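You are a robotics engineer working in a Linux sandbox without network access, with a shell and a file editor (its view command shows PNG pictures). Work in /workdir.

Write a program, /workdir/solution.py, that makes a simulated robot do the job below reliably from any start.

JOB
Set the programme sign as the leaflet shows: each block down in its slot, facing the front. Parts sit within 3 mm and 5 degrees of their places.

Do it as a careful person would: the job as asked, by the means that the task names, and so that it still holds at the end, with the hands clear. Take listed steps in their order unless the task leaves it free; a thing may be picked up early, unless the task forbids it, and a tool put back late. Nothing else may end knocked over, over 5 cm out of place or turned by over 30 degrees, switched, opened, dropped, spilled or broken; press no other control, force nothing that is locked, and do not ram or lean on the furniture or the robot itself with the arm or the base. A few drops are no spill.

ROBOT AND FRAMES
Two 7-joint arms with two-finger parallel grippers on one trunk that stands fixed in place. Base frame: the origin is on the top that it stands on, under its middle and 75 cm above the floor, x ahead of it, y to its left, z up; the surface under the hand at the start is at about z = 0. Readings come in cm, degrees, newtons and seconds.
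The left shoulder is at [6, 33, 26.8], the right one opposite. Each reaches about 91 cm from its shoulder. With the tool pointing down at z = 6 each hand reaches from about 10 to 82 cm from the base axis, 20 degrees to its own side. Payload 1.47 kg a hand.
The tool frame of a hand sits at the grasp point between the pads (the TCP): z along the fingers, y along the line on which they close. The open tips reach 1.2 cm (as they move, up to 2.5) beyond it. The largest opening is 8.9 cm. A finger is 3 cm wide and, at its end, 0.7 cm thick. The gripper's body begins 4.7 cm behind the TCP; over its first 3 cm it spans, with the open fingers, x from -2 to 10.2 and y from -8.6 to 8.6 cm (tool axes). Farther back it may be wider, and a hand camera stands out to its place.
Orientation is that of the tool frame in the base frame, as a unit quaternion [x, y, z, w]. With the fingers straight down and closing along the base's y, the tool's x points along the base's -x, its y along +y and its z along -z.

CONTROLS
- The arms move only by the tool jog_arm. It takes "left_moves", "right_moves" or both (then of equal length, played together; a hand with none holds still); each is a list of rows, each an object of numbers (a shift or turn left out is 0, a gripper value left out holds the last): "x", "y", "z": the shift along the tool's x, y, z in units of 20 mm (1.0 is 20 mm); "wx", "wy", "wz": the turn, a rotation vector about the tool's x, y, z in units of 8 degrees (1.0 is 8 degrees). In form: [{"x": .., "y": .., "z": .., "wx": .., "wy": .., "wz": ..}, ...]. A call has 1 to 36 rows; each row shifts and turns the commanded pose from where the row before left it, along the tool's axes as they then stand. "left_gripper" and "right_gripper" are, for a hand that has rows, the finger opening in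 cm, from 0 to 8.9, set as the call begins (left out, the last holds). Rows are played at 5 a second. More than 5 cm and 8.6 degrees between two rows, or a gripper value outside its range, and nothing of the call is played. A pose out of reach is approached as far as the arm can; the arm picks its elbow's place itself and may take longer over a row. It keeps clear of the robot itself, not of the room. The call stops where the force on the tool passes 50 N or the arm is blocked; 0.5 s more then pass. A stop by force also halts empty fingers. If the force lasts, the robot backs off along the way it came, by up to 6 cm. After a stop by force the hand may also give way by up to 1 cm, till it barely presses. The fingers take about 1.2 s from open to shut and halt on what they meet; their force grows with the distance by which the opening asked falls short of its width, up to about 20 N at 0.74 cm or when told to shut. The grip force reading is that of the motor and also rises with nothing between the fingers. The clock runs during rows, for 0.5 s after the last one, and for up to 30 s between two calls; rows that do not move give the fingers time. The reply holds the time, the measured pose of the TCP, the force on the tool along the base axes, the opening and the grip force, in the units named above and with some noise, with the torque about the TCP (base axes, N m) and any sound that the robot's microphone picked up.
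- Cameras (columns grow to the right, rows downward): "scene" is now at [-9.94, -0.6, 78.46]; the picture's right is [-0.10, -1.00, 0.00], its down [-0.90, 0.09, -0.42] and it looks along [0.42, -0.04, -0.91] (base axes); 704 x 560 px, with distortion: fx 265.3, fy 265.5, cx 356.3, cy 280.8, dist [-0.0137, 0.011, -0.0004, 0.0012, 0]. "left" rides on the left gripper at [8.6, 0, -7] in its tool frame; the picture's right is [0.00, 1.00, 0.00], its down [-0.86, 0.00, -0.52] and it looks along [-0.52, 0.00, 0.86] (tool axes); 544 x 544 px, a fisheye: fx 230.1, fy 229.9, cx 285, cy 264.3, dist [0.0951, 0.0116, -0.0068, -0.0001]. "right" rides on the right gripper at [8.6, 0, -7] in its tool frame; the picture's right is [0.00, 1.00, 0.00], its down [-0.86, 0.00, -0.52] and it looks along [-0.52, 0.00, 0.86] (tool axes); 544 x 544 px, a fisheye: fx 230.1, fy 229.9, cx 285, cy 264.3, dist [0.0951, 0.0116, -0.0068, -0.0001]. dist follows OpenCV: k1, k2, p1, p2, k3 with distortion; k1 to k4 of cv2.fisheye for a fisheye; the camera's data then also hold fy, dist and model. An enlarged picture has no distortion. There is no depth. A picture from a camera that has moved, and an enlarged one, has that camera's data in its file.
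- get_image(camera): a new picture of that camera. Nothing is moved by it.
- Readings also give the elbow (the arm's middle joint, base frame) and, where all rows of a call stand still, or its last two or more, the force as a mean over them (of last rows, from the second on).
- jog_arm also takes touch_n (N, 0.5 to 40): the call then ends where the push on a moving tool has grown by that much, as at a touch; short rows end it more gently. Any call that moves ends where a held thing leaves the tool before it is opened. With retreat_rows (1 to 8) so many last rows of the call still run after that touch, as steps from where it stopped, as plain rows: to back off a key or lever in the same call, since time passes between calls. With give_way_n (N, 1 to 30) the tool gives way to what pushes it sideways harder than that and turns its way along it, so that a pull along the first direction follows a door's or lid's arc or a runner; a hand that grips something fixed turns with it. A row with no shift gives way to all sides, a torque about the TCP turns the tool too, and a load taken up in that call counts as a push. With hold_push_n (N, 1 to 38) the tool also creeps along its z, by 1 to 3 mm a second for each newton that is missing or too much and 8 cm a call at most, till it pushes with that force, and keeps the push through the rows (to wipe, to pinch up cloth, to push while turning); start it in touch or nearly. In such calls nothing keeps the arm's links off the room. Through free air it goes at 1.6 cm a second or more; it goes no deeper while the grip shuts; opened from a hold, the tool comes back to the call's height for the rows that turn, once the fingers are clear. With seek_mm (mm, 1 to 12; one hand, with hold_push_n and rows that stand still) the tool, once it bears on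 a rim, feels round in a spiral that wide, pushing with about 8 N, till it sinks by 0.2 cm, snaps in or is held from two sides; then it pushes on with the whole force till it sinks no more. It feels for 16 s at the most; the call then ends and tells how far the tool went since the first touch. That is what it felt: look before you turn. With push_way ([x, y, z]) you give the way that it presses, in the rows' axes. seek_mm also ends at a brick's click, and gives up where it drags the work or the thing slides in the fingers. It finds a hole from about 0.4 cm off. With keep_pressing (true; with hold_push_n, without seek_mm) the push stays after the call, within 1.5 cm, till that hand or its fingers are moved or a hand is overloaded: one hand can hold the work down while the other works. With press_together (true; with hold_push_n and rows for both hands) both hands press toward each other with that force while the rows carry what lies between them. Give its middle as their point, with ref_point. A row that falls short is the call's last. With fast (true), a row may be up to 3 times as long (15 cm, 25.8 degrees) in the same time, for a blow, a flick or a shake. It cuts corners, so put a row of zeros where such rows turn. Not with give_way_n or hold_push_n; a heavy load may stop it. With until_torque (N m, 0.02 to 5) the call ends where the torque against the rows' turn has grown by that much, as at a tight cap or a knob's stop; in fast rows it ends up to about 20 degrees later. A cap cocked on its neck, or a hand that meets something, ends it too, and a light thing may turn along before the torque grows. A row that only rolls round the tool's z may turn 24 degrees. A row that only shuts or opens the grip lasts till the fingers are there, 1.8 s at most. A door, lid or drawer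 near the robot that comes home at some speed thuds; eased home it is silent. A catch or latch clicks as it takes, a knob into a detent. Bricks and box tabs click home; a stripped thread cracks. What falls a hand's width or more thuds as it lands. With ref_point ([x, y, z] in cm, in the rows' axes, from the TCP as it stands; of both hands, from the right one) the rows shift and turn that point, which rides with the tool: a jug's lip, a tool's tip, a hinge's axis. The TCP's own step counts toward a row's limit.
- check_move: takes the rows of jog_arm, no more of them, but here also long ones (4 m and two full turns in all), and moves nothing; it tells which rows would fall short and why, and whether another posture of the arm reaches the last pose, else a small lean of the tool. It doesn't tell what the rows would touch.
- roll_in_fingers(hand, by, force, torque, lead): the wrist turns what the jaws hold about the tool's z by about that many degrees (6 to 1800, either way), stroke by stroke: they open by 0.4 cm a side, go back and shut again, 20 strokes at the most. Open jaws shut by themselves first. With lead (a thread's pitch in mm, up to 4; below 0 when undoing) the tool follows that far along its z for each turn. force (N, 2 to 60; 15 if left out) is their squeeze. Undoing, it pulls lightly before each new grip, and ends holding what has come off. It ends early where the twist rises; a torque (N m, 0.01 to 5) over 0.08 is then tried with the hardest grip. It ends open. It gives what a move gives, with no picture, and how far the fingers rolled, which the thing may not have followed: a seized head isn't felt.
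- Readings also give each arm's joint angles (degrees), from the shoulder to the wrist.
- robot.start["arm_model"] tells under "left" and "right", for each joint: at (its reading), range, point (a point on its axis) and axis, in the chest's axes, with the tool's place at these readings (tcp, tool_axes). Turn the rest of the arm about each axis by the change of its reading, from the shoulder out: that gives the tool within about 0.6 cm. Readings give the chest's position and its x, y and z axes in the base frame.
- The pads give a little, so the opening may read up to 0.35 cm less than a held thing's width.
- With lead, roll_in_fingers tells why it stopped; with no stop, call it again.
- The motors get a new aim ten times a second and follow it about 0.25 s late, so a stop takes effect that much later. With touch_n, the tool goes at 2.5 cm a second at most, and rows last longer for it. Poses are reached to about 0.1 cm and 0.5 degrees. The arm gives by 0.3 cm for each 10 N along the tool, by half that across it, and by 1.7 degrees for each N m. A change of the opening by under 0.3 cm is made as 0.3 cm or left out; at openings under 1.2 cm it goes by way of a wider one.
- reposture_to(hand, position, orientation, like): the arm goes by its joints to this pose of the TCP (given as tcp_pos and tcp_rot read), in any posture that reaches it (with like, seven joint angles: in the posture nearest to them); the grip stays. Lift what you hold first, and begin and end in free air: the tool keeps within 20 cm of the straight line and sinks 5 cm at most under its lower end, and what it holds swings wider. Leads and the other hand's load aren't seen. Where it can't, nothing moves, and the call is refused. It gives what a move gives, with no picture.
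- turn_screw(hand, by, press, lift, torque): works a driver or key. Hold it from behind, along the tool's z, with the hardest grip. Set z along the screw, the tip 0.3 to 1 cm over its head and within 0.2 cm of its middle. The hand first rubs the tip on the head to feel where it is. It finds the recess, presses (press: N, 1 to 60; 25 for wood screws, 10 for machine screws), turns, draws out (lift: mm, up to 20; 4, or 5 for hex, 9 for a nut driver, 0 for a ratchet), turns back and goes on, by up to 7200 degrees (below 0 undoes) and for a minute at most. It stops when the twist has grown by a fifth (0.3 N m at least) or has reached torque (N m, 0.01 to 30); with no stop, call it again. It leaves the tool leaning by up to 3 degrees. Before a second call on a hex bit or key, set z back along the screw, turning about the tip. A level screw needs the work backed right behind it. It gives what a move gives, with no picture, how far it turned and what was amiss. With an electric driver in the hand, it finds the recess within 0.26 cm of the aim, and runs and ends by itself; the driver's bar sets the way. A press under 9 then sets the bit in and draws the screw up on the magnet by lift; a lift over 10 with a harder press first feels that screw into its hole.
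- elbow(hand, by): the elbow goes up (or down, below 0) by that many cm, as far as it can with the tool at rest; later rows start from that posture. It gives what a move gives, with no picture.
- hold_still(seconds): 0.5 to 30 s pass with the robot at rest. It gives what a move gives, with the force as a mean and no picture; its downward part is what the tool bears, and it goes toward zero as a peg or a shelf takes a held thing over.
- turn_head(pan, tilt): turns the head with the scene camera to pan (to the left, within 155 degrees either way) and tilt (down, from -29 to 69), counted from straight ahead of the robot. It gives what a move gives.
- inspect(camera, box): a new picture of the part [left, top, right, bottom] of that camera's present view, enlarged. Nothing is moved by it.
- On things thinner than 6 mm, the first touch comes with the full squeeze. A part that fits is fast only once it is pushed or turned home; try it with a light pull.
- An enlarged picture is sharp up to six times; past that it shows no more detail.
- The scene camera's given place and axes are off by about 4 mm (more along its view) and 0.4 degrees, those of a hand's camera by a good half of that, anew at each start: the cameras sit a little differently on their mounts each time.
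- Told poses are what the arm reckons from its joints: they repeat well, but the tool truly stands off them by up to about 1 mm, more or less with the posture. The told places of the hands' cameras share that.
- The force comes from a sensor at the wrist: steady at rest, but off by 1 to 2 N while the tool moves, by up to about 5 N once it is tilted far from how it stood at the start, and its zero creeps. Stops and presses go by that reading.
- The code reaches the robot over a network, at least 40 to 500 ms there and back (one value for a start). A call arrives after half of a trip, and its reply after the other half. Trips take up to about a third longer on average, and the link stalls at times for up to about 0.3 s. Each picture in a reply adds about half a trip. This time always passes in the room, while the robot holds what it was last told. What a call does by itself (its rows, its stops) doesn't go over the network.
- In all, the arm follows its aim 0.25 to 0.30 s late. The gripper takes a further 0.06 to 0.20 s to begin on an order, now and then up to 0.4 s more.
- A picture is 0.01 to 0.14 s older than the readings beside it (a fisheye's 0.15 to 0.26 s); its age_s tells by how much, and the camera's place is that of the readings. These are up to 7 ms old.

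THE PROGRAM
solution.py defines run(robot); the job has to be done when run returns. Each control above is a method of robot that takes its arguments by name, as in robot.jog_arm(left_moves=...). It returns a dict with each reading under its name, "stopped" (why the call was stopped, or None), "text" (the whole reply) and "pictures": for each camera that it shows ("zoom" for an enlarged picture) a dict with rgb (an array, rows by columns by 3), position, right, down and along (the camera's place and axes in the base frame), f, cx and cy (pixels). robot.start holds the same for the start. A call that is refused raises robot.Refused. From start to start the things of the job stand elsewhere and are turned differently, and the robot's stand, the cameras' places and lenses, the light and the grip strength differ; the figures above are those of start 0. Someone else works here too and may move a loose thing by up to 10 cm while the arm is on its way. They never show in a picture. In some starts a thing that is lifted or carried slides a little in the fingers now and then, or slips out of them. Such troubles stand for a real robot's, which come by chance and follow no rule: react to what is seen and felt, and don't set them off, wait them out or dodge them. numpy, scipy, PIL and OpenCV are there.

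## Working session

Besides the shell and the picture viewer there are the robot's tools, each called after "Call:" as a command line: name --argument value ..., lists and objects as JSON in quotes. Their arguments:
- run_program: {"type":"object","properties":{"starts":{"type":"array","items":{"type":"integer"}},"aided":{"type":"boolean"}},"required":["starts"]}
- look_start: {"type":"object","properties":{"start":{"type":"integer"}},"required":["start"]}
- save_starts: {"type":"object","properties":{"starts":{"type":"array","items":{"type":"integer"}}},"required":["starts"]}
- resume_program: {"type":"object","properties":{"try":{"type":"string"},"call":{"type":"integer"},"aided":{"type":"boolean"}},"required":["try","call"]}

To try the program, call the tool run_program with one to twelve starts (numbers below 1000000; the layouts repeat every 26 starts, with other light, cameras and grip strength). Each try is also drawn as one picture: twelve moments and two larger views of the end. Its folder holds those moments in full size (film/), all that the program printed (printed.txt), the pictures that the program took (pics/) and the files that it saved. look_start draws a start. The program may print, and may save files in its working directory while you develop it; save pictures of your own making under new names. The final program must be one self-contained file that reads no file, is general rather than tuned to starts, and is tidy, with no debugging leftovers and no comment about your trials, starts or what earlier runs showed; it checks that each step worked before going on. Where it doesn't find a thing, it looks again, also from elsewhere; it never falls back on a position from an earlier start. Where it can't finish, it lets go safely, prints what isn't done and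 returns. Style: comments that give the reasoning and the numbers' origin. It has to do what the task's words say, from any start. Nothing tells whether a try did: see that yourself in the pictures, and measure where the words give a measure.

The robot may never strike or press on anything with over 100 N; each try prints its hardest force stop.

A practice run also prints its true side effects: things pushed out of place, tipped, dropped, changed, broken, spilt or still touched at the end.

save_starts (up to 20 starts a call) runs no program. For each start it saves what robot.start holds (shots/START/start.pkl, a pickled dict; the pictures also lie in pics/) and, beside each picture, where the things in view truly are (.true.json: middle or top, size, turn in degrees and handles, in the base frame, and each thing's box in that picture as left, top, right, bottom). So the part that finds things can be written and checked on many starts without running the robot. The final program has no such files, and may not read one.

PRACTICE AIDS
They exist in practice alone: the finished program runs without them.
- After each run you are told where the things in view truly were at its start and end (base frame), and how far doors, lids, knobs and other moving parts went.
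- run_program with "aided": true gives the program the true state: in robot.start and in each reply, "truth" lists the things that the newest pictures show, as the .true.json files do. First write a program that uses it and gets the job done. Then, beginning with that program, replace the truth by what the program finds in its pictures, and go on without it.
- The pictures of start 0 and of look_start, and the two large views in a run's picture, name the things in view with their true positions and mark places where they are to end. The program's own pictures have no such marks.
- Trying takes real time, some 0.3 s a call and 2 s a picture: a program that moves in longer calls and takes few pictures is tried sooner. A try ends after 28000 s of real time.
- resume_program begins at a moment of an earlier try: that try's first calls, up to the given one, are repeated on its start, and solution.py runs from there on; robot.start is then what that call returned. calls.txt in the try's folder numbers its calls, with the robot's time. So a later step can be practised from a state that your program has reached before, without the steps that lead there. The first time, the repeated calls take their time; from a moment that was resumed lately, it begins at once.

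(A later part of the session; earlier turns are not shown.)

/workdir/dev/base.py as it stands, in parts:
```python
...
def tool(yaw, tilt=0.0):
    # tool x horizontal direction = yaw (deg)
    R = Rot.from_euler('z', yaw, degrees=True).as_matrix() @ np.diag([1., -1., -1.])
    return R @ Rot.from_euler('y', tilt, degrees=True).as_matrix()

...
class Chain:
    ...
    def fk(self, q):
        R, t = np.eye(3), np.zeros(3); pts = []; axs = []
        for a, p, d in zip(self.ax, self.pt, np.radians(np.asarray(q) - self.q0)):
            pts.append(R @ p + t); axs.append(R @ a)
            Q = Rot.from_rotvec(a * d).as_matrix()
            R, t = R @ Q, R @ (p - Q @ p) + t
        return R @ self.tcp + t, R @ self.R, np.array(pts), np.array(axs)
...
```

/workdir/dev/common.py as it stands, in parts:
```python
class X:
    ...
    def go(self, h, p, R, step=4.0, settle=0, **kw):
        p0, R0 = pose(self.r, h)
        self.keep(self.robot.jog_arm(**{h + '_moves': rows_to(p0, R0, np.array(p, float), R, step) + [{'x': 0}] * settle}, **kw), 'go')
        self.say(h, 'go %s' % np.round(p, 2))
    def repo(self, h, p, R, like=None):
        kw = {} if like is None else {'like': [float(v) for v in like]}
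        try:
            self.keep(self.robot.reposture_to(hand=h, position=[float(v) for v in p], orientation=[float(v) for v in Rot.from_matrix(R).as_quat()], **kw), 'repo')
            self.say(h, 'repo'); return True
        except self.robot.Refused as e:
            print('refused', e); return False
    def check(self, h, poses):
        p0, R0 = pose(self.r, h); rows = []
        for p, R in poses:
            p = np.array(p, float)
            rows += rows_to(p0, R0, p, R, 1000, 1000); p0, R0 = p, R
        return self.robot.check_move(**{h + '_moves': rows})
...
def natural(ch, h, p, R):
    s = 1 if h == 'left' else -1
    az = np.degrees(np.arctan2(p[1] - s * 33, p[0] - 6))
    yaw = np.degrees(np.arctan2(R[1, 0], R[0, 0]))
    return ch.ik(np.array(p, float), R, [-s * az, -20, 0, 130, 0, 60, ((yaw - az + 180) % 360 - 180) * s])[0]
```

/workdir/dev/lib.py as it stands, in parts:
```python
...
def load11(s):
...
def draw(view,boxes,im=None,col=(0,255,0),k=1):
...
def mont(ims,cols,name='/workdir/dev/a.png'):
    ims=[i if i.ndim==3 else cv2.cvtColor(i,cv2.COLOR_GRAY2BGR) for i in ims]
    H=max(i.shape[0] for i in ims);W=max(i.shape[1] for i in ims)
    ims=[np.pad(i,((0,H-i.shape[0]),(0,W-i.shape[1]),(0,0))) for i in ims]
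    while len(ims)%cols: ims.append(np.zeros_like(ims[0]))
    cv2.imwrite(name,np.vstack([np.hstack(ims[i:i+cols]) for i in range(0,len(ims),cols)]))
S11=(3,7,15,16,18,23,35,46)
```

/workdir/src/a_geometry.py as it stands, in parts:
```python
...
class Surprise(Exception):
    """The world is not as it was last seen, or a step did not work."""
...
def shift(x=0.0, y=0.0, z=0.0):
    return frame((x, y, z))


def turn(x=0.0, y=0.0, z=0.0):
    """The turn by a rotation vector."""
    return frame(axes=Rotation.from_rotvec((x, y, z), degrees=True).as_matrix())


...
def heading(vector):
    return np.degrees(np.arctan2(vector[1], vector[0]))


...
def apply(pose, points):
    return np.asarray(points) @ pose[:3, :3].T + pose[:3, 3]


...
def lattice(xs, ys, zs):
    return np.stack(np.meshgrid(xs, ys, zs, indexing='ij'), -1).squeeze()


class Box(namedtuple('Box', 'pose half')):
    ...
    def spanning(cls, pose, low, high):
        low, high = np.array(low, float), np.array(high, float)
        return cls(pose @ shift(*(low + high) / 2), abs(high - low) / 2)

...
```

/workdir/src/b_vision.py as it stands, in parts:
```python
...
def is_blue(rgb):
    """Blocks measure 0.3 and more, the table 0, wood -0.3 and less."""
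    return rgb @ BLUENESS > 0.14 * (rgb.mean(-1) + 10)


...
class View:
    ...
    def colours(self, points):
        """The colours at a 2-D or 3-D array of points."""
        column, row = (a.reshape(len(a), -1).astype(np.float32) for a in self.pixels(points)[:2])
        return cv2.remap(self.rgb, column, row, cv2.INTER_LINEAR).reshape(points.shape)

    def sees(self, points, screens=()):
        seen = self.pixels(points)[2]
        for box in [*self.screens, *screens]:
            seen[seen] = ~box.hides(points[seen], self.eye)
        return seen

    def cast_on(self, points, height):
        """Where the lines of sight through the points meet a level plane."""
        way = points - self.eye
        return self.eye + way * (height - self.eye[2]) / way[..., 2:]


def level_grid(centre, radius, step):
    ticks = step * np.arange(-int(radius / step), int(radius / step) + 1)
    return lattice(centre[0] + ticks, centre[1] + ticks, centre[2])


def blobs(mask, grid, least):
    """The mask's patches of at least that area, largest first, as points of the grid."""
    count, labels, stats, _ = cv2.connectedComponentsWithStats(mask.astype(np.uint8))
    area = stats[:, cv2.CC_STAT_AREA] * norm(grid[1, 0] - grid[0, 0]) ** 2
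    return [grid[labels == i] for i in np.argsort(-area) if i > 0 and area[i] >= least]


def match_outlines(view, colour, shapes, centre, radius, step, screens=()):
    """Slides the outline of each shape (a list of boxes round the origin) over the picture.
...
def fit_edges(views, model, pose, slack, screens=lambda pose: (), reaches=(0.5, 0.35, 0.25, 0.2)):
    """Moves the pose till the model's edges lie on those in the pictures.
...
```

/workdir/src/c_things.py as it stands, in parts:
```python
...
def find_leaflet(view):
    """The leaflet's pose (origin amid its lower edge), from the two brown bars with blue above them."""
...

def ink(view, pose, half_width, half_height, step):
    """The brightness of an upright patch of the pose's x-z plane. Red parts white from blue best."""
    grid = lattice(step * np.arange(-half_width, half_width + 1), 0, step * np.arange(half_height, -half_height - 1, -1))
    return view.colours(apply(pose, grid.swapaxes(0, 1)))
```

```bash
cd /workdir; python3 - <<'E'
s=open('src/c_things.py').read()
s=s[:s.index('def ink(')]
s+='''def sheet_grid(pose, half_width, half_height, step):
    """Points on the pose's x-z plane, in rows from the top down."""
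    xs, zs = (step * np.arange(-int(half / step), int(half / step) + 1) for half in (half_width, half_height))
    return apply(pose, lattice(xs, 0, zs[::-1]).swapaxes(0, 1))


def trace_glyph(view, grid):
    """The white mark on a blue ground, scaled to one height, and its middle; None if it is blank."""
    rgb = view.colours(grid)
    red = cv2.GaussianBlur(rgb[..., 0], (0, 0), 1)      # red parts white from blue best
    ground = np.percentile(red, 25)
    _, labels = cv2.connectedComponents((red > (ground + np.percentile(red, 99)) / 2).astype(np.uint8))
    rim = np.r_[labels[0], labels[-1], labels[:, 0], labels[:, -1], 0]
    mark = ~np.isin(labels, rim)                        # what reaches the rim is not the glyph
    if mark.mean() < 0.01 or red[mark].mean() < 1.5 * ground + 5:
        return None
    rows, columns = np.nonzero(mark)
    ink = np.clip((red - ground) / (red[mark].mean() - ground), 0, 1) * cv2.dilate(np.uint8(mark), np.ones((7, 7)))
    middle = np.array([columns.min() + columns.max(), rows.min() + rows.max()]) / 2
    scale = 32 / (np.ptp(rows) + 1)
    image = cv2.warpAffine(np.float32(ink), np.c_[scale * np.eye(2), 23.5 - scale * middle], (48, 48))
    return cv2.GaussianBlur(image, (0, 0), 1.0), grid[int(middle[1]), int(middle[0])]


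def likeness(glyph, tile):
    return cv2.matchTemplate(np.pad(glyph, 2), tile, cv2.TM_CCOEFF_NORMED).max()


def read_leaflet(view, pose):
    """The glyph wanted in each slot that is not to stay empty."""
    tiles = {}
    for step, column in itertools.product(range(len(STEPS)), range(COLUMNS)):
        middle = shift((column - (COLUMNS - 1) / 2) * TILE_PITCH, 0, BARS[step] + TILE_RISE)
        grid = sheet_grid(pose @ middle, 1.8, 2.5, 0.06)
        if is_blue(view.colours(grid)).mean() > 0.3:
            traced = trace_glyph(view, grid)
            if traced is None or not view.sees(grid).all():
                raise Surprise('a tile of the leaflet cannot be read')
            tiles[step, column] = traced[0]
    return tiles


def pocket_box(pose):
    """The pocket round the foot of a block."""
    return Box.spanning(pose, (*-POCKET, -BLOCK[2]), (*POCKET, DEPTH - BLOCK[2]))


def find_blocks(view, centre, radius, screens):
    """Rough poses of the blocks round a place, each with whether it stands in a pocket."""
    sunk = Box.spanning(np.eye(4), (*-BLOCK[:2], DEPTH - BLOCK[2]), BLOCK)
    rests = [(np.eye(4), sunk, BLOCK[2])] + [(rest, Box(np.eye(4), BLOCK), height)
                                             for rest, height in zip((turn(y=90), turn(x=90), np.eye(4)), BLOCK)]
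    grid = level_grid((*centre[:2], 3.5), radius, 0.12)
    mask = binary_fill_holes(is_blue(view.colours(grid)))
    mask[mask] = view.sees(grid[mask], screens)
    found = []
    for patch in blobs(cv2.morphologyEx(np.uint8(mask), cv2.MORPH_OPEN, np.ones((3, 3))), grid, 2.5):
        tried = []
        for rest, part, height in rests:
            turns = [turn(z=yaw) @ rest for yaw in range(0, 180, 6)]
            middle = view.cast_on(patch.mean(0), BOARD + height)
            results = match_outlines(view, is_blue, [[Box(t @ part.pose, part.half)] for t in turns],
                                     middle, 1.5, 0.08, screens)
            tried += [(gain, area, shift(*place) @ t, part is sunk) for t, (place, gain, area) in zip(turns, results)]
        gain, area, pose, pocketed = max(tried, key=lambda t: t[0])
        found.append((pose, pocketed, gain / area, [round(max(t[0] for t in tried[i:i + 30]), 1) for i in range(0, 120, 30)]))
    return found

'''
open('src/c_things.py','w').write(s)
E
cat > dev/u4.py <<'E'
from lib import *
NAMES={(0,c):ch for c,ch in enumerate('TEA  11:00') if ch!=' '}; NAMES.update({(1,c):ch for c,ch in enumerate('TALKS 9:30') if ch!=' '})
ims=[];gl=[]
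for s in S11:
    V,T=load11(s); L=find_leaflet(V[4]); tiles=read_leaflet(V[4],L); assert set(tiles)==set(NAMES)
    sheet=Box.spanning(L,(-SHEET[0],0,0),(SHEET[0],.5,SHEET[1]))
    TP=np.array([t['centre'] for t in T[1:]])
    for v,sg in ((V[1],1),(V[2],-1)):
        t0=time.time(); F=find_blocks(v,(28,sg*30),25,[sheet]); im=draw(v,[])
        out=[]
        for p0,pk,fill,gs in F:
            p,q=fit_edges([v],block_edges,p0,(.5,.5,.02,.3,.3,8),lambda p:[pocket_box(p)] if pk else [],(.35,.25,.2))
            if (inv(p)@np.r_[v.eye,1])[1]>0: p=p@turn(z=180)
            draw(v,[Box(p,BLOCK)],im,(0,255,0) if pk else (0,0,255))
            g=trace_glyph(v,sheet_grid(p@shift(0,-BLOCK[1],.55),1.25,1.65,.04))
            k=norm(TP-p[:3,3],axis=1).argmin(); dy=(heading(p[:3,0])-T[k+1]['yaw']+90)%180-90 if norm(TP[k]-p[:3,3])<2 else 0
            if g is None: out.append('blank(%.2f %.2f %s)'%(fill,q,gs)); continue
            sc={}
            for sl,tl in tiles.items(): sc[NAMES[sl]]=max(sc.get(NAMES[sl],0),likeness(g[0],tl))
            o=sorted(sc,key=lambda c:-sc[c]); gl.append(np.uint8(g[0]*255))
            out.append('%s%.2f/%s%.2f'%(o[0],sc[o[0]],o[1],sc[o[1]])+(' [f%.2f q%.2f dy%.1f %s]'%(fill,q,dy,gs) if q<.7 or fill<.8 or abs(dy)>3 or not pk else ''))
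            zz=apply(inv(p),g[1])
        print(s,'%.1fs'%(time.time()-t0),' '.join(out),zz)
        ims.append(im)
mont(ims[:9],3); mont([np.uint8(t*255) for t in tiles.values()]+gl,20,'/workdir/dev/b.png')
E
cd dev; python3 u4.py
```

```text
3 1.0s 00.99/90.90 [f0.65 q1.00 dy0.0 [np.float32(7.0), np.float32(4.0), np.float32(4.0), np.float32(5.7)]] S1.00/90.82 [f0.63 q1.00 dy0.8 [np.float32(6.8), np.float32(3.6), np.float32(3.5), np.float32(5.4)]] L0.99/E0.77 blank(0.68 0.59 [np.float32(7.0), np.float32(3.2), np.float32(3.3), np.float32(5.5)]) 90.91/30.90 [f0.61 q1.00 dy0.0 [np.float32(5.8), np.float32(2.6), np.float32(1.8), np.float32(4.6)]] E0.99/S0.80 [f0.62 q1.00 dy0.4 [np.float32(6.2), np.float32(3.1), np.float32(2.2), np.float32(5.0)]] :0.99/10.74 [f0.67 q0.96 dy0.8 [np.float32(6.1), np.float32(2.1), np.float32(1.7), np.float32(4.8)]] K0.99/E0.69 [f0.75 q1.00 dy0.5 [np.float32(6.9), np.float32(3.6), np.float32(2.5), np.float32(5.6)]] S0.91/90.87 [f0.62 q1.00 dy0.0 [np.float32(5.4), np.float32(2.1), np.float32(0.5), np.float32(4.4)]] T0.99/10.75 [f0.62 q0.93 dy0.5 [np.float32(5.2), np.float32(1.8), np.float32(0.4), np.float32(4.1)]] [-0.04 -0.6   0.71]
3 0.9s 11.00/T0.78 [f0.79 q0.96 dy1.0 [np.float32(8.4), np.float32(5.3), np.float32(5.4), np.float32(6.9)]] 10.98/T0.79 [f0.63 q0.85 dy3.8 [np.float32(6.5), np.float32(4.3), np.float32(3.0), np.float32(5.0)]] blank(0.65 0.70 [np.float32(6.3), np.float32(4.0), np.float32(2.9), np.float32(5.1)]) 30.99/90.87 [f0.75 q0.96 dy0.2 [np.float32(7.3), np.float32(4.3), np.float32(3.6), np.float32(5.8)]] A0.99/K0.69 [f0.79 q0.96 dy1.0 [np.float32(7.1), np.float32(4.2), np.float32(2.3), np.float32(5.8)]] 90.98/00.90 [f0.61 q0.96 dy1.8 [np.float32(6.1), np.float32(4.2), np.float32(2.1), np.float32(4.7)]] A0.98/90.69 blank(0.57 0.70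 [np.float32(5.2), np.float32(3.1), np.float32(1.2), np.float32(4.2)]) blank(0.59 0.56 [np.float32(5.1), np.float32(3.2), np.float32(1.1), np.float32(4.1)]) [-0.04 -0.6   0.59]
7 0.9s 00.99/90.90 T0.99/10.75 [f0.75 q1.00 dy-0.4 [np.float32(7.8), np.float32(4.6), np.float32(4.2), np.float32(6.4)]] 90.91/00.90 [f0.75 q1.00 dy0.0 [np.float32(7.2), np.float32(4.3), np.float32(2.9), np.float32(5.7)]] :0.99/10.74 [f0.77 q0.96 dy0.4 [np.float32(7.2), np.float32(4.0), np.float32(3.0), np.float32(5.8)]] L0.99/E0.77 [f0.54 q0.96 dy-1.1 [np.float32(5.5), np.float32(4.0), np.float32(1.4), np.float32(3.9)]] S0.87/90.80 [f0.32 q0.74 dy-8.2 [np.float32(3.3), np.float32(1.1), np.float32(-0.1), np.float32(1.8)]] T0.99/10.75 [f0.77 q0.85 dy-1.5 [np.float32(6.6), np.float32(3.9), np.float32(2.0), np.float32(5.4)]] blank(0.32 0.67 [np.float32(2.9), np.float32(1.4), np.float32(-1.8), np.float32(1.5)]) blank(0.38 0.59 [np.float32(2.4), np.float32(0.6), np.float32(-5.2), np.float32(1.5)]) [ 0.   -0.6   0.75]
7 1.0s 11.00/T0.77 [f0.57 q1.00 dy-0.2 [np.float32(5.6), np.float32(3.0), np.float32(1.9), np.float32(4.5)]] 11.00/T0.76 [f0.59 q1.00 dy-0.2 [np.float32(5.6), np.float32(2.3), np.float32(1.5), np.float32(4.3)]] 01.00/90.91 [f0.57 q1.00 dy0.1 [np.float32(5.5), np.float32(2.6), np.float32(1.6), np.float32(4.5)]] 90.99/00.91 [f0.62 q1.00 dy-0.5 [np.float32(5.7), np.float32(2.8), np.float32(1.1), np.float32(4.6)]] 00.99/90.91 [f0.54 q1.00 dy0.0 [np.float32(4.8), np.float32(2.1), np.float32(0.0), np.float32(3.8)]] 30.99/90.87 [f0.63 q0.96 dy-0.2 [np.float32(5.2), np.float32(1.3), np.float32(-0.3), np.float32(4.1)]] K0.76/E0.62 [f0.57 q1.00 dy0.0 [np.float32(4.8), np.float32(1.4), np.float32(-0.6), np.float32(3.5)]] :0.99/10.74 [f0.49 q1.00 dy-0.0 [np.float32(3.8), np.float32(1.3), np.float32(-1.7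), np.float32(2.9)]] A1.00/90.68 [f0.58 q1.00 dy0.2 [np.float32(4.4), np.float32(0.8), np.float32(-1.5), np.float32(3.5)]] A0.99/90.69 [f0.52 q1.00 dy-0.3 [np.float32(4.1), np.float32(1.1), np.float32(-1.6), np.float32(3.2)]] [ 0.   -0.6   0.51]
15 1.1s 01.00/90.91 [f0.80 q1.00 dy0.0 [np.float32(9.0), np.float32(5.6), np.float32(6.2), np.float32(7.4)]] S0.99/90.84 [f0.72 q1.00 dy0.8 [np.float32(7.9), np.float32(4.4), np.float32(4.9), np.float32(6.4)]] L0.99/E0.77 T1.00/10.75 [f0.70 q1.00 dy0.8 [np.float32(7.5), np.float32(3.9), np.float32(4.3), np.float32(6.1)]] E0.99/S0.81 [f0.72 q0.85 dy-1.0 [np.float32(7.4), np.float32(4.0), np.float32(3.9), np.float32(6.0)]] K1.00/E0.68 :0.99/10.73 [f0.74 q1.00 dy0.9 [np.float32(7.1), np.float32(3.1), np.float32(2.9), np.float32(5.8)]] 30.90/90.90 [f0.63 q1.00 dy0.0 [np.float32(6.3), np.float32(3.1), np.float32(2.4), np.float32(5.1)]] S0.89/90.86 [f0.78 q0.93 dy0.0 [np.float32(7.1), np.float32(3.5), np.float32(2.5), np.float32(5.9)]] T1.00/10.75 [f0.71 q0.85 dy0.8 [np.float32(6.3), np.float32(2.5), np.float32(1.5), np.float32(5.1)]] [-0.04 -0.6   0.79]
15 1.1s 11.00/T0.77 [f0.66 q1.00 dy-0.2 [np.float32(7.3), np.float32(4.7), np.float32(4.6), np.float32(6.0)]] 01.00/90.91 [f0.63 q1.00 dy0.0 [np.float32(6.8), np.float32(4.0), np.float32(3.4), np.float32(5.6)]] 11.00/T0.77 [f0.62 q1.00 dy0.1 [np.float32(6.6), np.float32(3.6), np.float32(3.3), np.float32(5.3)]] :0.99/10.73 [f0.78 q1.00 dy-0.4 [np.float32(7.3), np.float32(4.3), np.float32(2.9), np.float32(6.0)]] 00.87/90.78 [f0.61 q0.59 dy0.0 [np.float32(5.7), np.float32(3.3), np.float32(2.0), np.float32(4.7)]] blank(0.60 0.70 [np.float32(5.7), np.float32(3.6), np.float32(1.6), np.float32(4.6)]) 31.00/90.86 [f0.65 q1.00 dy-0.1 [np.float32(6.3), np.float32(2.8), np.float32(2.3), np.float32(5.1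)]] K0.72/S0.61 [f0.57 q0.78 dy0.0 [np.float32(5.7), np.float32(3.2), np.float32(2.0), np.float32(4.6)]] blank(0.59 0.59 [np.float32(5.1), np.float32(2.5), np.float32(0.7), np.float32(4.1)]) blank(0.57 0.56 [np.float32(4.9), np.float32(2.3), np.float32(0.5), np.float32(3.9)]) [-0.08 -0.6   0.71]
16 1.1s 01.00/90.91 [f0.71 q1.00 dy0.0 [np.float32(8.1), np.float32(4.7), np.float32(5.3), np.float32(6.6)]] S0.99/90.85 [f0.66 q1.00 dy-0.4 [np.float32(7.3), np.float32(4.1), np.float32(4.2), np.float32(5.9)]] T1.00/10.74 [f0.69 q1.00 dy-0.7 [np.float32(7.4), np.float32(3.7), np.float32(4.0), np.float32(5.9)]] L0.99/E0.76 [f0.70 q1.00 dy-0.7 [np.float32(7.3), np.float32(4.3), np.float32(3.5), np.float32(5.7)]] E0.99/S0.81 [f0.68 q0.96 dy-1.0 [np.float32(6.8), np.float32(3.3), np.float32(3.0), np.float32(5.3)]] K1.00/E0.70 [f0.77 q0.96 dy-0.3 [np.float32(7.2), np.float32(4.0), np.float32(3.0), np.float32(5.9)]] :0.99/10.73 [f0.67 q1.00 dy-0.6 [np.float32(6.5), np.float32(2.7), np.float32(2.5), np.float32(5.2)]] 90.91/30.90 [f0.61 q1.00 dy0.0 [np.float32(6.2), np.float32(2.9), np.float32(2.1), np.float32(4.9)]] S0.90/90.88 [f0.70 q0.96 dy0.0 [np.float32(6.3), np.float32(2.8), np.float32(1.8), np.float32(5.0)]] T1.00/10.75 [f0.66 q0.85 dy-0.4 [np.float32(5.8), np.float32(2.2), np.float32(1.1), np.float32(4.6)]] [-0.04 -0.6   0.79]
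16 1.1s 10.99/T0.78 [f0.77 q0.93 dy1.5 [np.float32(7.7), np.float32(5.0), np.float32(4.4), np.float32(6.2)]] blank(0.78 0.67 [np.float32(6.9), np.float32(4.1), np.float32(4.4), np.float32(6.6)]) 00.99/90.91 [f0.73 q0.93 dy2.1 [np.float32(7.5), np.float32(4.5), np.float32(3.8), np.float32(6.1)]] blank(0.75 0.59 [np.float32(7.2), np.float32(4.8), np.float32(3.1), np.float32(5.8)]) 00.99/90.90 [f0.77 q0.93 dy0.0 [np.float32(7.2), np.float32(4.3), np.float32(2.9), np.float32(5.8)]] :0.98/10.75 [f0.80 q0.89 dy2.5 [np.float32(6.7), np.float32(4.2), np.float32(1.8), np.float32(5.4)]] blank(0.61 0.67 [np.float32(5.3), np.float32(2.6), np.float32(1.0), np.float32(4.2)]) 30.99/90.87 [f0.58 q1.00 dy-0.4 [np.float32(5.2), np.float32(2.2), np.float32(0.7), np.float32(4.2)]] blank(0.69 0.59 [np.float32(5.7), np.float32(2.9), np.float32(0.5), np.float32(4.5)]) A0.97/90.69 [f0.58 q0.74 dy3.0 [np.float32(4.8), np.float32(1.9), np.float32(-0.7), np.float32(3.8)]] [-0.08 -0.6   0.63]
18 1.3s 00.99/90.90 S0.99/90.84 [f0.78 q1.00 dy0.8 [np.float32(8.4), np.float32(4.9), np.float32(5.1), np.float32(6.9)]] L0.99/E0.76 T0.99/10.75 [f0.70 q0.96 dy0.5 [np.float32(7.3), np.float32(4.0), np.float32(4.0), np.float32(5.8)]] E0.99/S0.80 [f0.76 q0.93 dy-0.4 [np.float32(7.5), np.float32(4.6), np.float32(3.9), np.float32(6.2)]] K0.99/E0.68 [f0.78 q0.96 dy0.6 [np.float32(7.2), np.float32(4.5), np.float32(2.8), np.float32(5.9)]] :0.99/10.73 [f0.78 q0.96 dy0.9 [np.float32(7.3), np.float32(3.3), np.float32(2.9), np.float32(5.8)]] 90.90/00.90 [f0.62 q1.00 dy0.0 [np.float32(6.1), np.float32(3.1), np.float32(2.2), np.float32(4.8)]] S0.89/90.87 [f0.78 q0.96 dy0.0 [np.float32(6.9), np.float32(3.9), np.float32(2.2), np.float32(5.7)]] T0.99/10.75 [f0.76 q0.85 dy0.3 [np.float32(6.6), np.float32(3.2), np.float32(1.7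), np.float32(5.4)]] [-0.04 -0.6   0.75]
18 1.1s blank(0.69 0.70 [np.float32(6.5), np.float32(4.2), np.float32(3.5), np.float32(5.3)]) 01.00/90.91 [f0.61 q1.00 dy-0.5 [np.float32(6.7), np.float32(3.9), np.float32(3.5), np.float32(5.5)]] 10.99/T0.78 [f0.65 q1.00 dy-0.8 [np.float32(6.9), np.float32(3.7), np.float32(3.5), np.float32(5.6)]] K0.75/S0.61 [f0.62 q1.00 dy0.0 [np.float32(6.0), np.float32(2.9), np.float32(2.0), np.float32(4.7)]] blank(0.58 0.67 [np.float32(5.6), np.float32(3.3), np.float32(1.8), np.float32(4.6)]) 01.00/90.91 [f0.56 q1.00 dy0.0 [np.float32(5.6), np.float32(3.1), np.float32(1.9), np.float32(4.6)]] :0.99/10.73 [f0.55 q0.96 dy1.5 [np.float32(4.9), np.float32(2.6), np.float32(0.4), np.float32(4.0)]] A0.99/90.68 [f0.60 q1.00 dy-1.0 [np.float32(5.2), np.float32(2.1), np.float32(0.3), np.float32(4.0)]] blank(0.56 0.59 [np.float32(4.9), np.float32(2.3), np.float32(0.3), np.float32(3.9)]) blank(0.57 1.00 [np.float32(4.8), np.float32(3.1), np.float32(-0.0), np.float32(3.9)]) [ 0.   -0.6   0.59]
23 1.1s 01.00/90.90 L1.00/E0.77 S0.99/90.83 [f0.73 q1.00 dy0.9 [np.float32(7.8), np.float32(4.2), np.float32(4.3), np.float32(6.4)]] T0.99/10.74 [f0.68 q1.00 dy1.0 [np.float32(7.1), np.float32(3.6), np.float32(3.8), np.float32(5.7)]] E0.99/S0.82 [f0.71 q1.00 dy1.1 [np.float32(7.0), np.float32(3.5), np.float32(2.8), np.float32(5.7)]] K0.99/E0.68 [f0.79 q1.00 dy0.8 [np.float32(7.1), np.float32(4.3), np.float32(2.7), np.float32(5.9)]] :0.99/10.73 [f0.71 q1.00 dy1.0 [np.float32(6.5), np.float32(2.5), np.float32(1.7), np.float32(5.2)]] 90.90/00.90 [f0.65 q1.00 dy0.0 [np.float32(6.2), np.float32(2.8), np.float32(1.5), np.float32(4.8)]] S0.90/90.87 [f0.76 q1.00 dy0.0 [np.float32(6.6), np.float32(3.5), np.float32(2.0), np.float32(5.5)]] T0.99/10.75 [f0.67 q0.89 dy1.0 [np.float32(5.6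), np.float32(2.1), np.float32(0.6), np.float32(4.4)]] [-0.04 -0.6   0.71]
23 1.0s 00.99/90.90 10.99/T0.78 [f0.69 q1.00 dy0.4 [np.float32(7.0), np.float32(3.8), np.float32(3.4), np.float32(5.6)]] blank(0.78 0.67 [np.float32(7.1), np.float32(4.2), np.float32(2.8), np.float32(5.8)]) blank(0.75 0.70 [np.float32(7.1), np.float32(4.4), np.float32(2.6), np.float32(5.6)]) blank(0.78 0.74 [np.float32(7.0), np.float32(3.7), np.float32(2.6), np.float32(5.7)]) :0.98/10.74 [f0.80 q0.96 dy3.1 [np.float32(6.7), np.float32(4.6), np.float32(1.6), np.float32(5.4)]] A0.99/90.67 [f0.76 q0.89 dy1.8 [np.float32(6.6), np.float32(3.9), np.float32(1.6), np.float32(5.3)]] 10.98/T0.79 [f0.48 q0.85 dy3.5 [np.float32(5.0), np.float32(2.7), np.float32(1.5), np.float32(3.4)]] blank(0.62 0.63 [np.float32(5.0), np.float32(2.3), np.float32(-0.1), np.float32(3.9)]) blank(0.11 0.44 [np.float32(0.9), np.float32(-0.7), np.float32(-4.1), np.float32(-0.2)]) [-0.   -0.6   0.63]
35 1.0s 01.00/90.90 [f0.79 q1.00 dy0.0 [np.float32(8.8), np.float32(5.5), np.float32(5.7), np.float32(7.2)]] T1.00/10.74 [f0.74 q1.00 dy0.1 [np.float32(8.1), np.float32(4.4), np.float32(4.8), np.float32(6.5)]] S0.99/90.81 [f0.78 q1.00 dy-0.1 [np.float32(8.4), np.float32(5.1), np.float32(5.4), np.float32(6.8)]] L0.99/E0.77 blank(0.75 0.70 [np.float32(7.4), np.float32(4.2), np.float32(4.1), np.float32(6.0)]) :1.00/10.73 [f0.77 q1.00 dy0.2 [np.float32(7.4), np.float32(3.5), np.float32(2.7), np.float32(6.0)]] K0.99/E0.68 [f0.78 q0.96 dy-0.2 [np.float32(7.2), np.float32(4.4), np.float32(2.9), np.float32(5.8)]] S0.89/90.85 [f0.76 q1.00 dy0.0 [np.float32(6.8), np.float32(4.0), np.float32(2.4), np.float32(5.5)]] 90.90/00.90 [f0.61 q1.00 dy0.0 [np.float32(6.0), np.float32(3.1), np.float32(2.4), np.float32(4.9)]] T1.00/10.75 [f0.77 q0.85 dy0.4 [np.float32(6.7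), np.float32(3.3), np.float32(1.8), np.float32(5.5)]] [-0.04 -0.6   0.75]
35 1.0s 11.00/T0.78 [f0.60 q1.00 dy-1.2 [np.float32(6.9), np.float32(4.2), np.float32(4.0), np.float32(5.5)]] 01.00/90.91 [f0.60 q1.00 dy-1.1 [np.float32(6.7), np.float32(4.0), np.float32(3.6), np.float32(5.5)]] 10.99/T0.79 [f0.60 q1.00 dy-1.1 [np.float32(6.5), np.float32(3.6), np.float32(3.3), np.float32(5.2)]] blank(0.62 0.63 [np.float32(5.9), np.float32(3.6), np.float32(2.1), np.float32(4.7)]) blank(0.63 0.63 [np.float32(5.9), np.float32(3.3), np.float32(2.1), np.float32(4.7)]) K0.73/S0.59 [f0.58 q0.93 dy0.0 [np.float32(5.7), np.float32(3.0), np.float32(2.0), np.float32(4.7)]] 30.99/90.86 [f0.61 q1.00 dy-1.4 [np.float32(6.0), np.float32(2.7), np.float32(1.8), np.float32(4.8)]] :1.00/10.73 [f0.67 q0.96 dy0.7 [np.float32(6.3), np.float32(3.2), np.float32(2.1), np.float32(5.0)]] A0.98/90.67 [f0.55 q0.85 dy2.4 [np.float32(5.0), np.float32(2.5), np.float32(0.6), np.float32(4.1)]] A1.00/90.67 [f0.57 q1.00 dy-1.1 [np.float32(5.2), np.float32(2.2), np.float32(0.5), np.float32(4.2)]] [ 0.   -0.6   0.67]
46 1.0s 01.00/90.91 [f0.75 q1.00 dy0.0 [np.float32(8.3), np.float32(5.1), np.float32(5.6), np.float32(6.8)]] L0.99/E0.77 [f0.79 q0.96 dy-0.3 [np.float32(8.1), np.float32(5.3), np.float32(4.6), np.float32(6.5)]] S1.00/90.83 [f0.66 q1.00 dy0.7 [np.float32(7.3), np.float32(4.1), np.float32(4.0), np.float32(5.9)]] T0.99/10.74 [f0.65 q1.00 dy0.7 [np.float32(7.0), np.float32(3.6), np.float32(3.7), np.float32(5.6)]] E0.97/S0.80 [f0.66 q0.81 dy-2.9 [np.float32(6.6), np.float32(3.6), np.float32(2.8), np.float32(5.3)]] K0.99/E0.68 [f0.78 q1.00 dy0.2 [np.float32(6.9), np.float32(4.1), np.float32(2.8), np.float32(5.5)]] 90.90/00.90 [f0.61 q1.00 dy0.0 [np.float32(5.9), np.float32(2.9), np.float32(1.9), np.float32(4.8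)]] :1.00/10.72 [f0.65 q1.00 dy0.7 [np.float32(6.2), np.float32(2.6), np.float32(1.9), np.float32(4.9)]] S0.90/90.86 [f0.62 q0.93 dy0.0 [np.float32(5.6), np.float32(2.5), np.float32(0.7), np.float32(4.5)]] T0.99/10.75 [f0.64 q0.89 dy1.1 [np.float32(5.6), np.float32(1.9), np.float32(0.3), np.float32(4.4)]] [-0.04 -0.6   0.75]
46 1.0s blank(0.80 0.56 [np.float32(8.5), np.float32(5.8), np.float32(5.2), np.float32(6.7)]) 10.98/T0.78 [f0.72 q1.00 dy-0.2 [np.float32(7.6), np.float32(4.4), np.float32(4.0), np.float32(6.0)]] 00.88/90.79 [f0.68 q0.56 dy11.8 [np.float32(7.1), np.float32(4.1), np.float32(3.9), np.float32(5.6)]] blank(0.74 0.74 [np.float32(6.8), np.float32(3.6), np.float32(2.7), np.float32(5.5)]) :0.98/10.73 [f0.78 q0.96 dy2.7 [np.float32(6.7), np.float32(4.4), np.float32(1.6), np.float32(5.3)]] blank(0.64 0.70 [np.float32(6.0), np.float32(3.1), np.float32(1.6), np.float32(4.7)]) blank(0.58 0.67 [np.float32(5.6), np.float32(3.3), np.float32(1.3), np.float32(4.4)]) blank(0.70 0.59 [np.float32(6.2), np.float32(3.6), np.float32(1.5), np.float32(4.9)]) blank(0.76 0.56 [np.float32(6.3), np.float32(3.4), np.float32(1.3), np.float32(5.1)]) blank(0.61 0.56 [np.float32(4.8), np.float32(3.1), np.float32(0.2), np.float32(3.7)]) [-0.04 -0.6   0.51]
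```

View /workdir/dev/b.png

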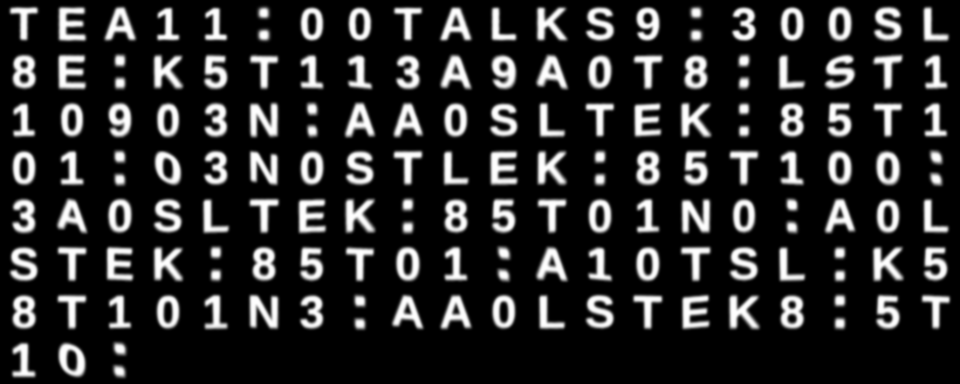

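```bash
cd /workdir/dev; cat > u5.py <<'E'
from lib import *
ims=[]
for s,i in ((46,2),(7,1),(23,2)):
    V,T=load11(s); v=V[i]
    im=draw(v,[])
    for p,pk,f,g in find_blocks(v,(28,30 if i==1 else -30),25,[]): draw(v,[Box(p,BLOCK)],im)
    ims.append(im[40:520,60:680]); 
    b=v.rgb@BLUENESS/(v.rgb.mean(-1)+10)
    m=cv2.applyColorMap(np.uint8(np.clip((b+.4)*255,0,255)),cv2.COLORMAP_TURBO); m[abs(b-.14)<.02]=0
    ims.append(m[40:520,60:680])
mont(ims[::2]+ims[1::2],3)
E
python3 u5.py
```

```text
(no output)
```

View /workdir/dev/a.png

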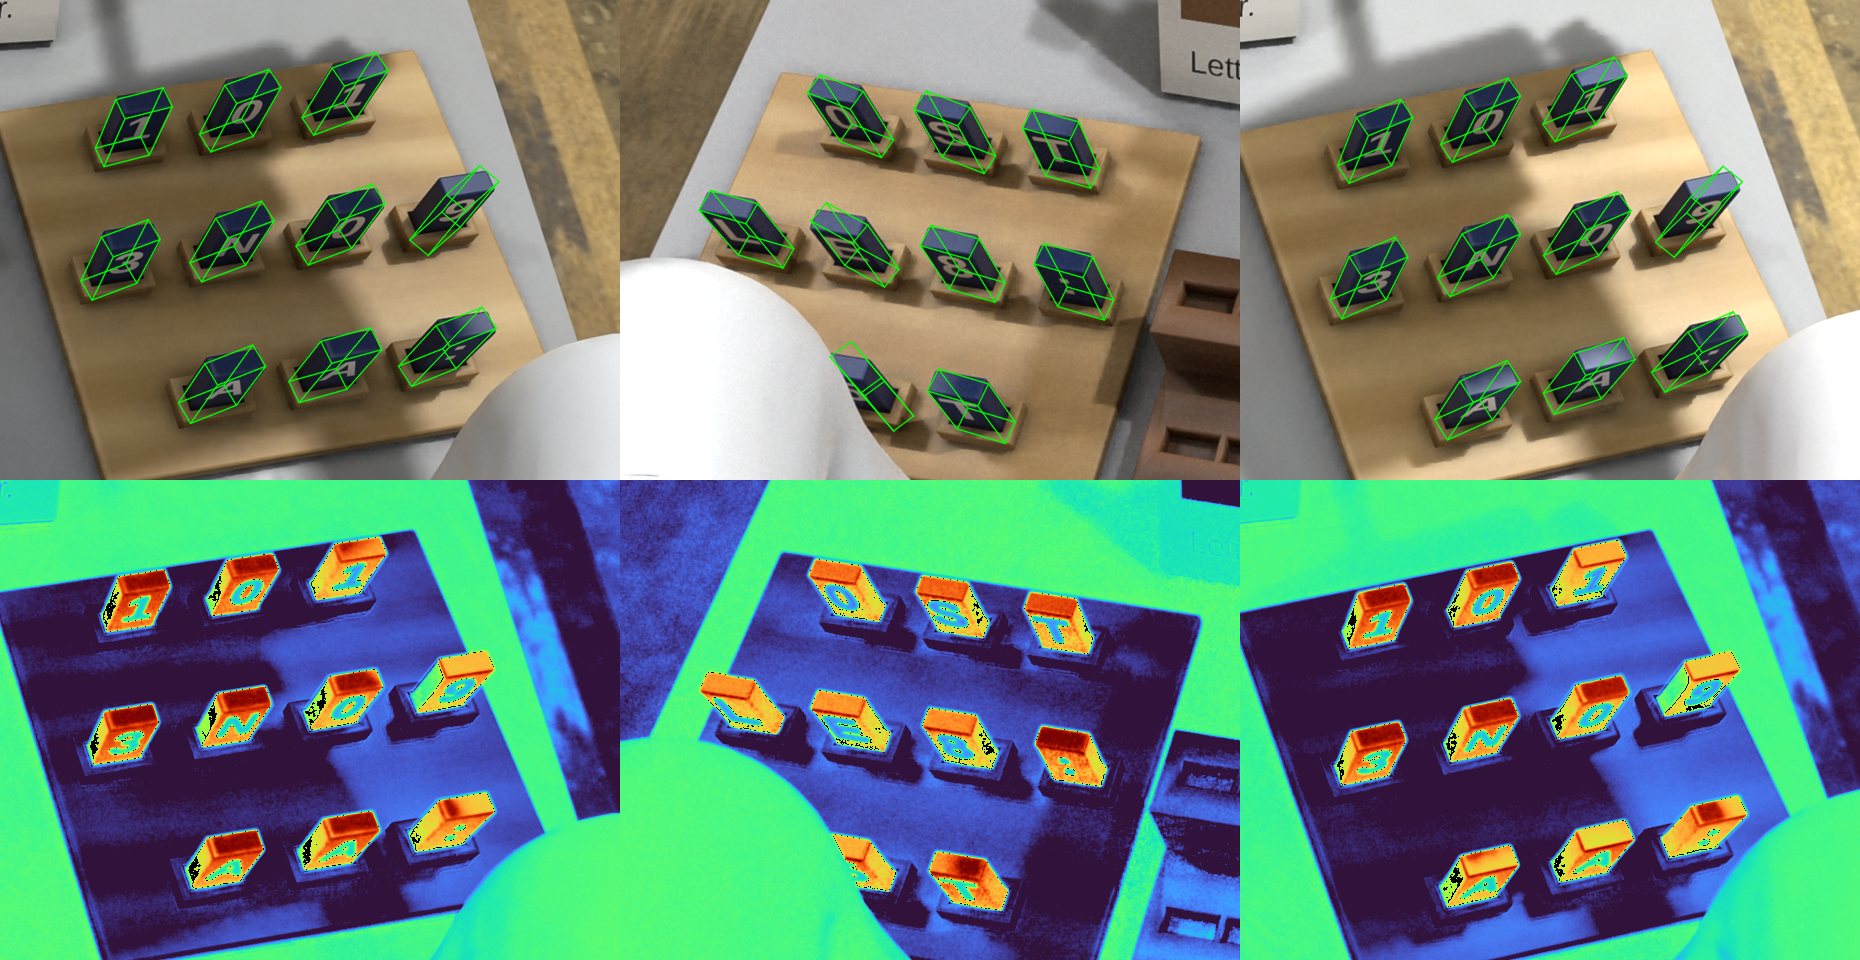

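```bash
cd /workdir; df -h . | tail -1; cat dev/base.py dev/common.py > solution.py; cat >> solution.py <<'E'

def run(robot):
    x = X(robot)
    ch = {h: Chain(robot.start, h) for h in ('left', 'right')}
    q = [75, -45, -68, 112, -41, 92, 0]
    for h in ch:
        p, R = ch[h].fk(q)[:2]
        print(h, np.round(p, 1), np.round(Rot.from_matrix(R).as_quat(), 3), np.round(R, 2).tolist())
        x.repo(h, p, R, q)
    for h, s in (('left', 1), ('right', -1)):
        for r, az, tw in ((24, 20, -110), (24, -60, 160), (45, -30, 60), (66, -70, -20)):
            az *= s; tw *= s
            p = [6 + r * np.cos(np.radians(az)), s * 33 + r * np.sin(np.radians(az)), 24]
            ok = x.repo(h, p, tool(az + tw), [-s * az, r - 58, 0, 170 - 1.4 * r, 0, 70, s * tw])
            print(h, r, az, tw, ok, x.r[h + '_joint angles'], np.round(natural(ch[h], h, np.array(p), tool(az + tw))), x.r['t'])
        if h == 'left':
            print(x.check(h, [([16, 33, 6], tool(90))])['text'][:400])
            print(x.check(h, [([30, 20, 16], tool(90))])['text'][:400])
            x.repo(h, [30, 10, 20], tool(0), [40, -25, 0, 125, 0, 70, 40])
            for d in ([0, 0, -3], [.1, 0, 0], [.1, 0, 0], [0, .1, 0], [0, 0, 0], [0, 0, -3], [0, 0, 0], [2, 1, 3], [0, 0, 0], [0, 0, -2], [0, 0, 0]):
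                p, R = pose(x.r, h); x.go(h, p + d, R, settle=3); p1, R1 = pose(x.r, h)
                print(d, np.round(p1 - p - d, 2), np.round(Rot.from_matrix(R.T @ R1).as_rotvec(degrees=True), 2))
        x.repo(h, *ch[h].fk(q)[:2], q)
E
```

```text
/dev/vda        252G  1.9G   80G   3% /
```

Call:
run_program --starts '[1]' --aided true

```text
start 1: the program ran to its end; ended at 59 s after 26 calls; force stops 0; side effects: none; picture: runs/012_start1/film.png
truly, at the start (base frame, cm): stepped sign stand middle [23.5, 0.6, 3.4], turned -99.0 degrees; letter t block middle [20.9, 25.1, 3.2], turned -90.0 degrees; letter a block middle [20.2, -30.2, 3.2], turned -88.0 degrees; letter l block middle [28.3, 39.6, 3.2], turned -90.0 degrees; letter k block middle [20.9, 36.7, 3.2], turned -90.0 degrees; letter s block middle [35.9, 31.0, 3.2], turned -90.0 degrees; number nine block middle [28.0, -38.7, 3.2], turned -88.0 degrees; colon block middle [20.4, -36.0, 3.2], turned -88.0 degrees; number three block middle [27.4, -21.3, 3.2], turned -88.0 degrees; number zero block middle [35.2, -29.7, 3.2], turned -88.0 degrees; letter t block middle [35.9, 25.2, 3.2], turned -90.0 degrees; letter e block middle [28.4, 33.8, 3.2], turned -90.0 degrees; letter a block middle [20.0, -24.4, 3.2], turned -88.0 degrees; number one block middle [35.0, -23.9, 3.2], turned -88.0 degrees; number one block middle [35.4, -35.5, 3.2], turned -88.0 degrees; colon block middle [28.4, 22.2, 3.2], turned -90.0 degrees
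truly, at the end (base frame, cm): stepped sign stand middle [23.5, 0.6, 3.4], turned -99.0 degrees; letter t block middle [20.9, 25.1, 3.2], turned -90.0 degrees; letter a block middle [20.2, -30.2, 3.2], turned -88.0 degrees; letter l block middle [28.3, 39.6, 3.2], turned -90.0 degrees; letter k block middle [20.9, 36.7, 3.2], turned -90.0 degrees; letter s block middle [35.9, 31.0, 3.2], turned -90.0 degrees; number nine block middle [28.0, -38.7, 3.2], turned -88.0 degrees; colon block middle [20.4, -36.0, 3.2], turned -88.0 degrees; number three block middle [27.4, -21.3, 3.2], turned -88.0 degrees; number zero block middle [35.2, -29.7, 3.2], turned -88.0 degrees; letter t block middle [35.9, 25.2, 3.2], turned -90.0 degrees; letter e block middle [28.4, 33.8, 3.2], turned -90.0 degrees; letter a block middle [20.0, -24.4, 3.2], turned -88.0 degrees; number one block middle [35.0, -23.9, 3.2], turned -88.0 degrees; number one block middle [35.4, -35.5, 3.2], turned -88.0 degrees; colon block middle [28.4, 22.2, 3.2], turned -90.0 degrees
left [46.2 46.8 29.1] [ 0.99  -0.137 -0.027 -0.004] [[0.96, -0.27, -0.05], [-0.27, -0.96, 0.01], [-0.05, -0.0, -1.0]]
right [ 46.2 -46.8  29.1] [ 0.99   0.136 -0.027  0.004] [[0.96, 0.27, -0.05], [0.27, -0.96, -0.02], [-0.05, 0.0, -1.0]]
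left 24 20 -110 True [-10.0, -49.7, -7.7, 153.9, -6.2, 75.5, -103.3] [ -20.  -49.    0.  154.   -0.   75. -110.] 10.2
left 24 -60 160 True [43.2, -50.5, 13.2, 153.7, 10.3, 76.3, 148.8] [ 60. -49.   0. 154.  -0.  75. 160.] 16.0
left 45 -30 60 True [30.0, -4.1, -0.1, 119.7, 0.0, 64.4, 59.9] [ 30.  -4.   0. 120.  -0.  65.  60.] 18.6
left 66 -70 -20 True [68.9, 42.0, 2.2, 54.9, -1.6, 83.3, -19.3] [ 70.  42.   0.  55.  -0.  83. -20.] 21.0
left hand would fall short: row 1 (row 1: joint 2, 4 at its end (1 is at the shoulder); short by 9.9 cm and 27.0 degrees; no clear posture reaches the last pose from here)
every row is in reach
[0, 0, -3] [-0.01  0.03  0.03] [ 0.11 -0.11  0.23]
[0.1, 0, 0] [-0.02 -0.01 -0.01] [0. 0. 0.]
[0.1, 0, 0] [ 0.02 -0.01 -0.02] [0. 0. 0.]
[0, 0.1, 0] [-0.01  0.01  0.  ] [0. 0. 0.]
[0, 0, 0] [0. 0. 0.] [0. 0. 0.]
[0, 0, -3] [-0.03  0.05  0.  ] [-0.    0.    0.11]
[0, 0, 0] [ 0.   -0.01  0.01] [0. 0. 0.]
[2, 1, 3] [ 0.04 -0.06 -0.  ] [ 0.   -0.   -0.11]
[0, 0, 0] [-0.01  0.   -0.01] [0. 0. 0.]
[0, 0, -2] [-0.06  0.05  0.01] [-0.    0.    0.11]
[0, 0, 0] [0. 0. 0.] [0. 0. 0.]
right 24 -20 110 True [-10.1, -49.7, -7.9, 154.0, -6.1, 75.4, -103.7] [ -20.  -49.    0.  154.    0.   75. -110.] 45.6
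right 24 60 -160 True [42.6, -50.7, 13.7, 153.8, 10.7, 76.3, 148.9] [ 60. -49.   0. 154.   0.  75. 160.] 51.3
right 45 30 -60 True [29.7, -3.9, 0.3, 119.3, -0.2, 64.7, 60.2] [ 30.  -4.   0. 120.  -0.  65.  60.] 53.9
right 66 70 20 True [69.0, 41.8, 1.9, 55.2, -1.1, 83.0, -19.6] [ 70.  42.   0.  55.  -0.  83. -20.] 56.4
```

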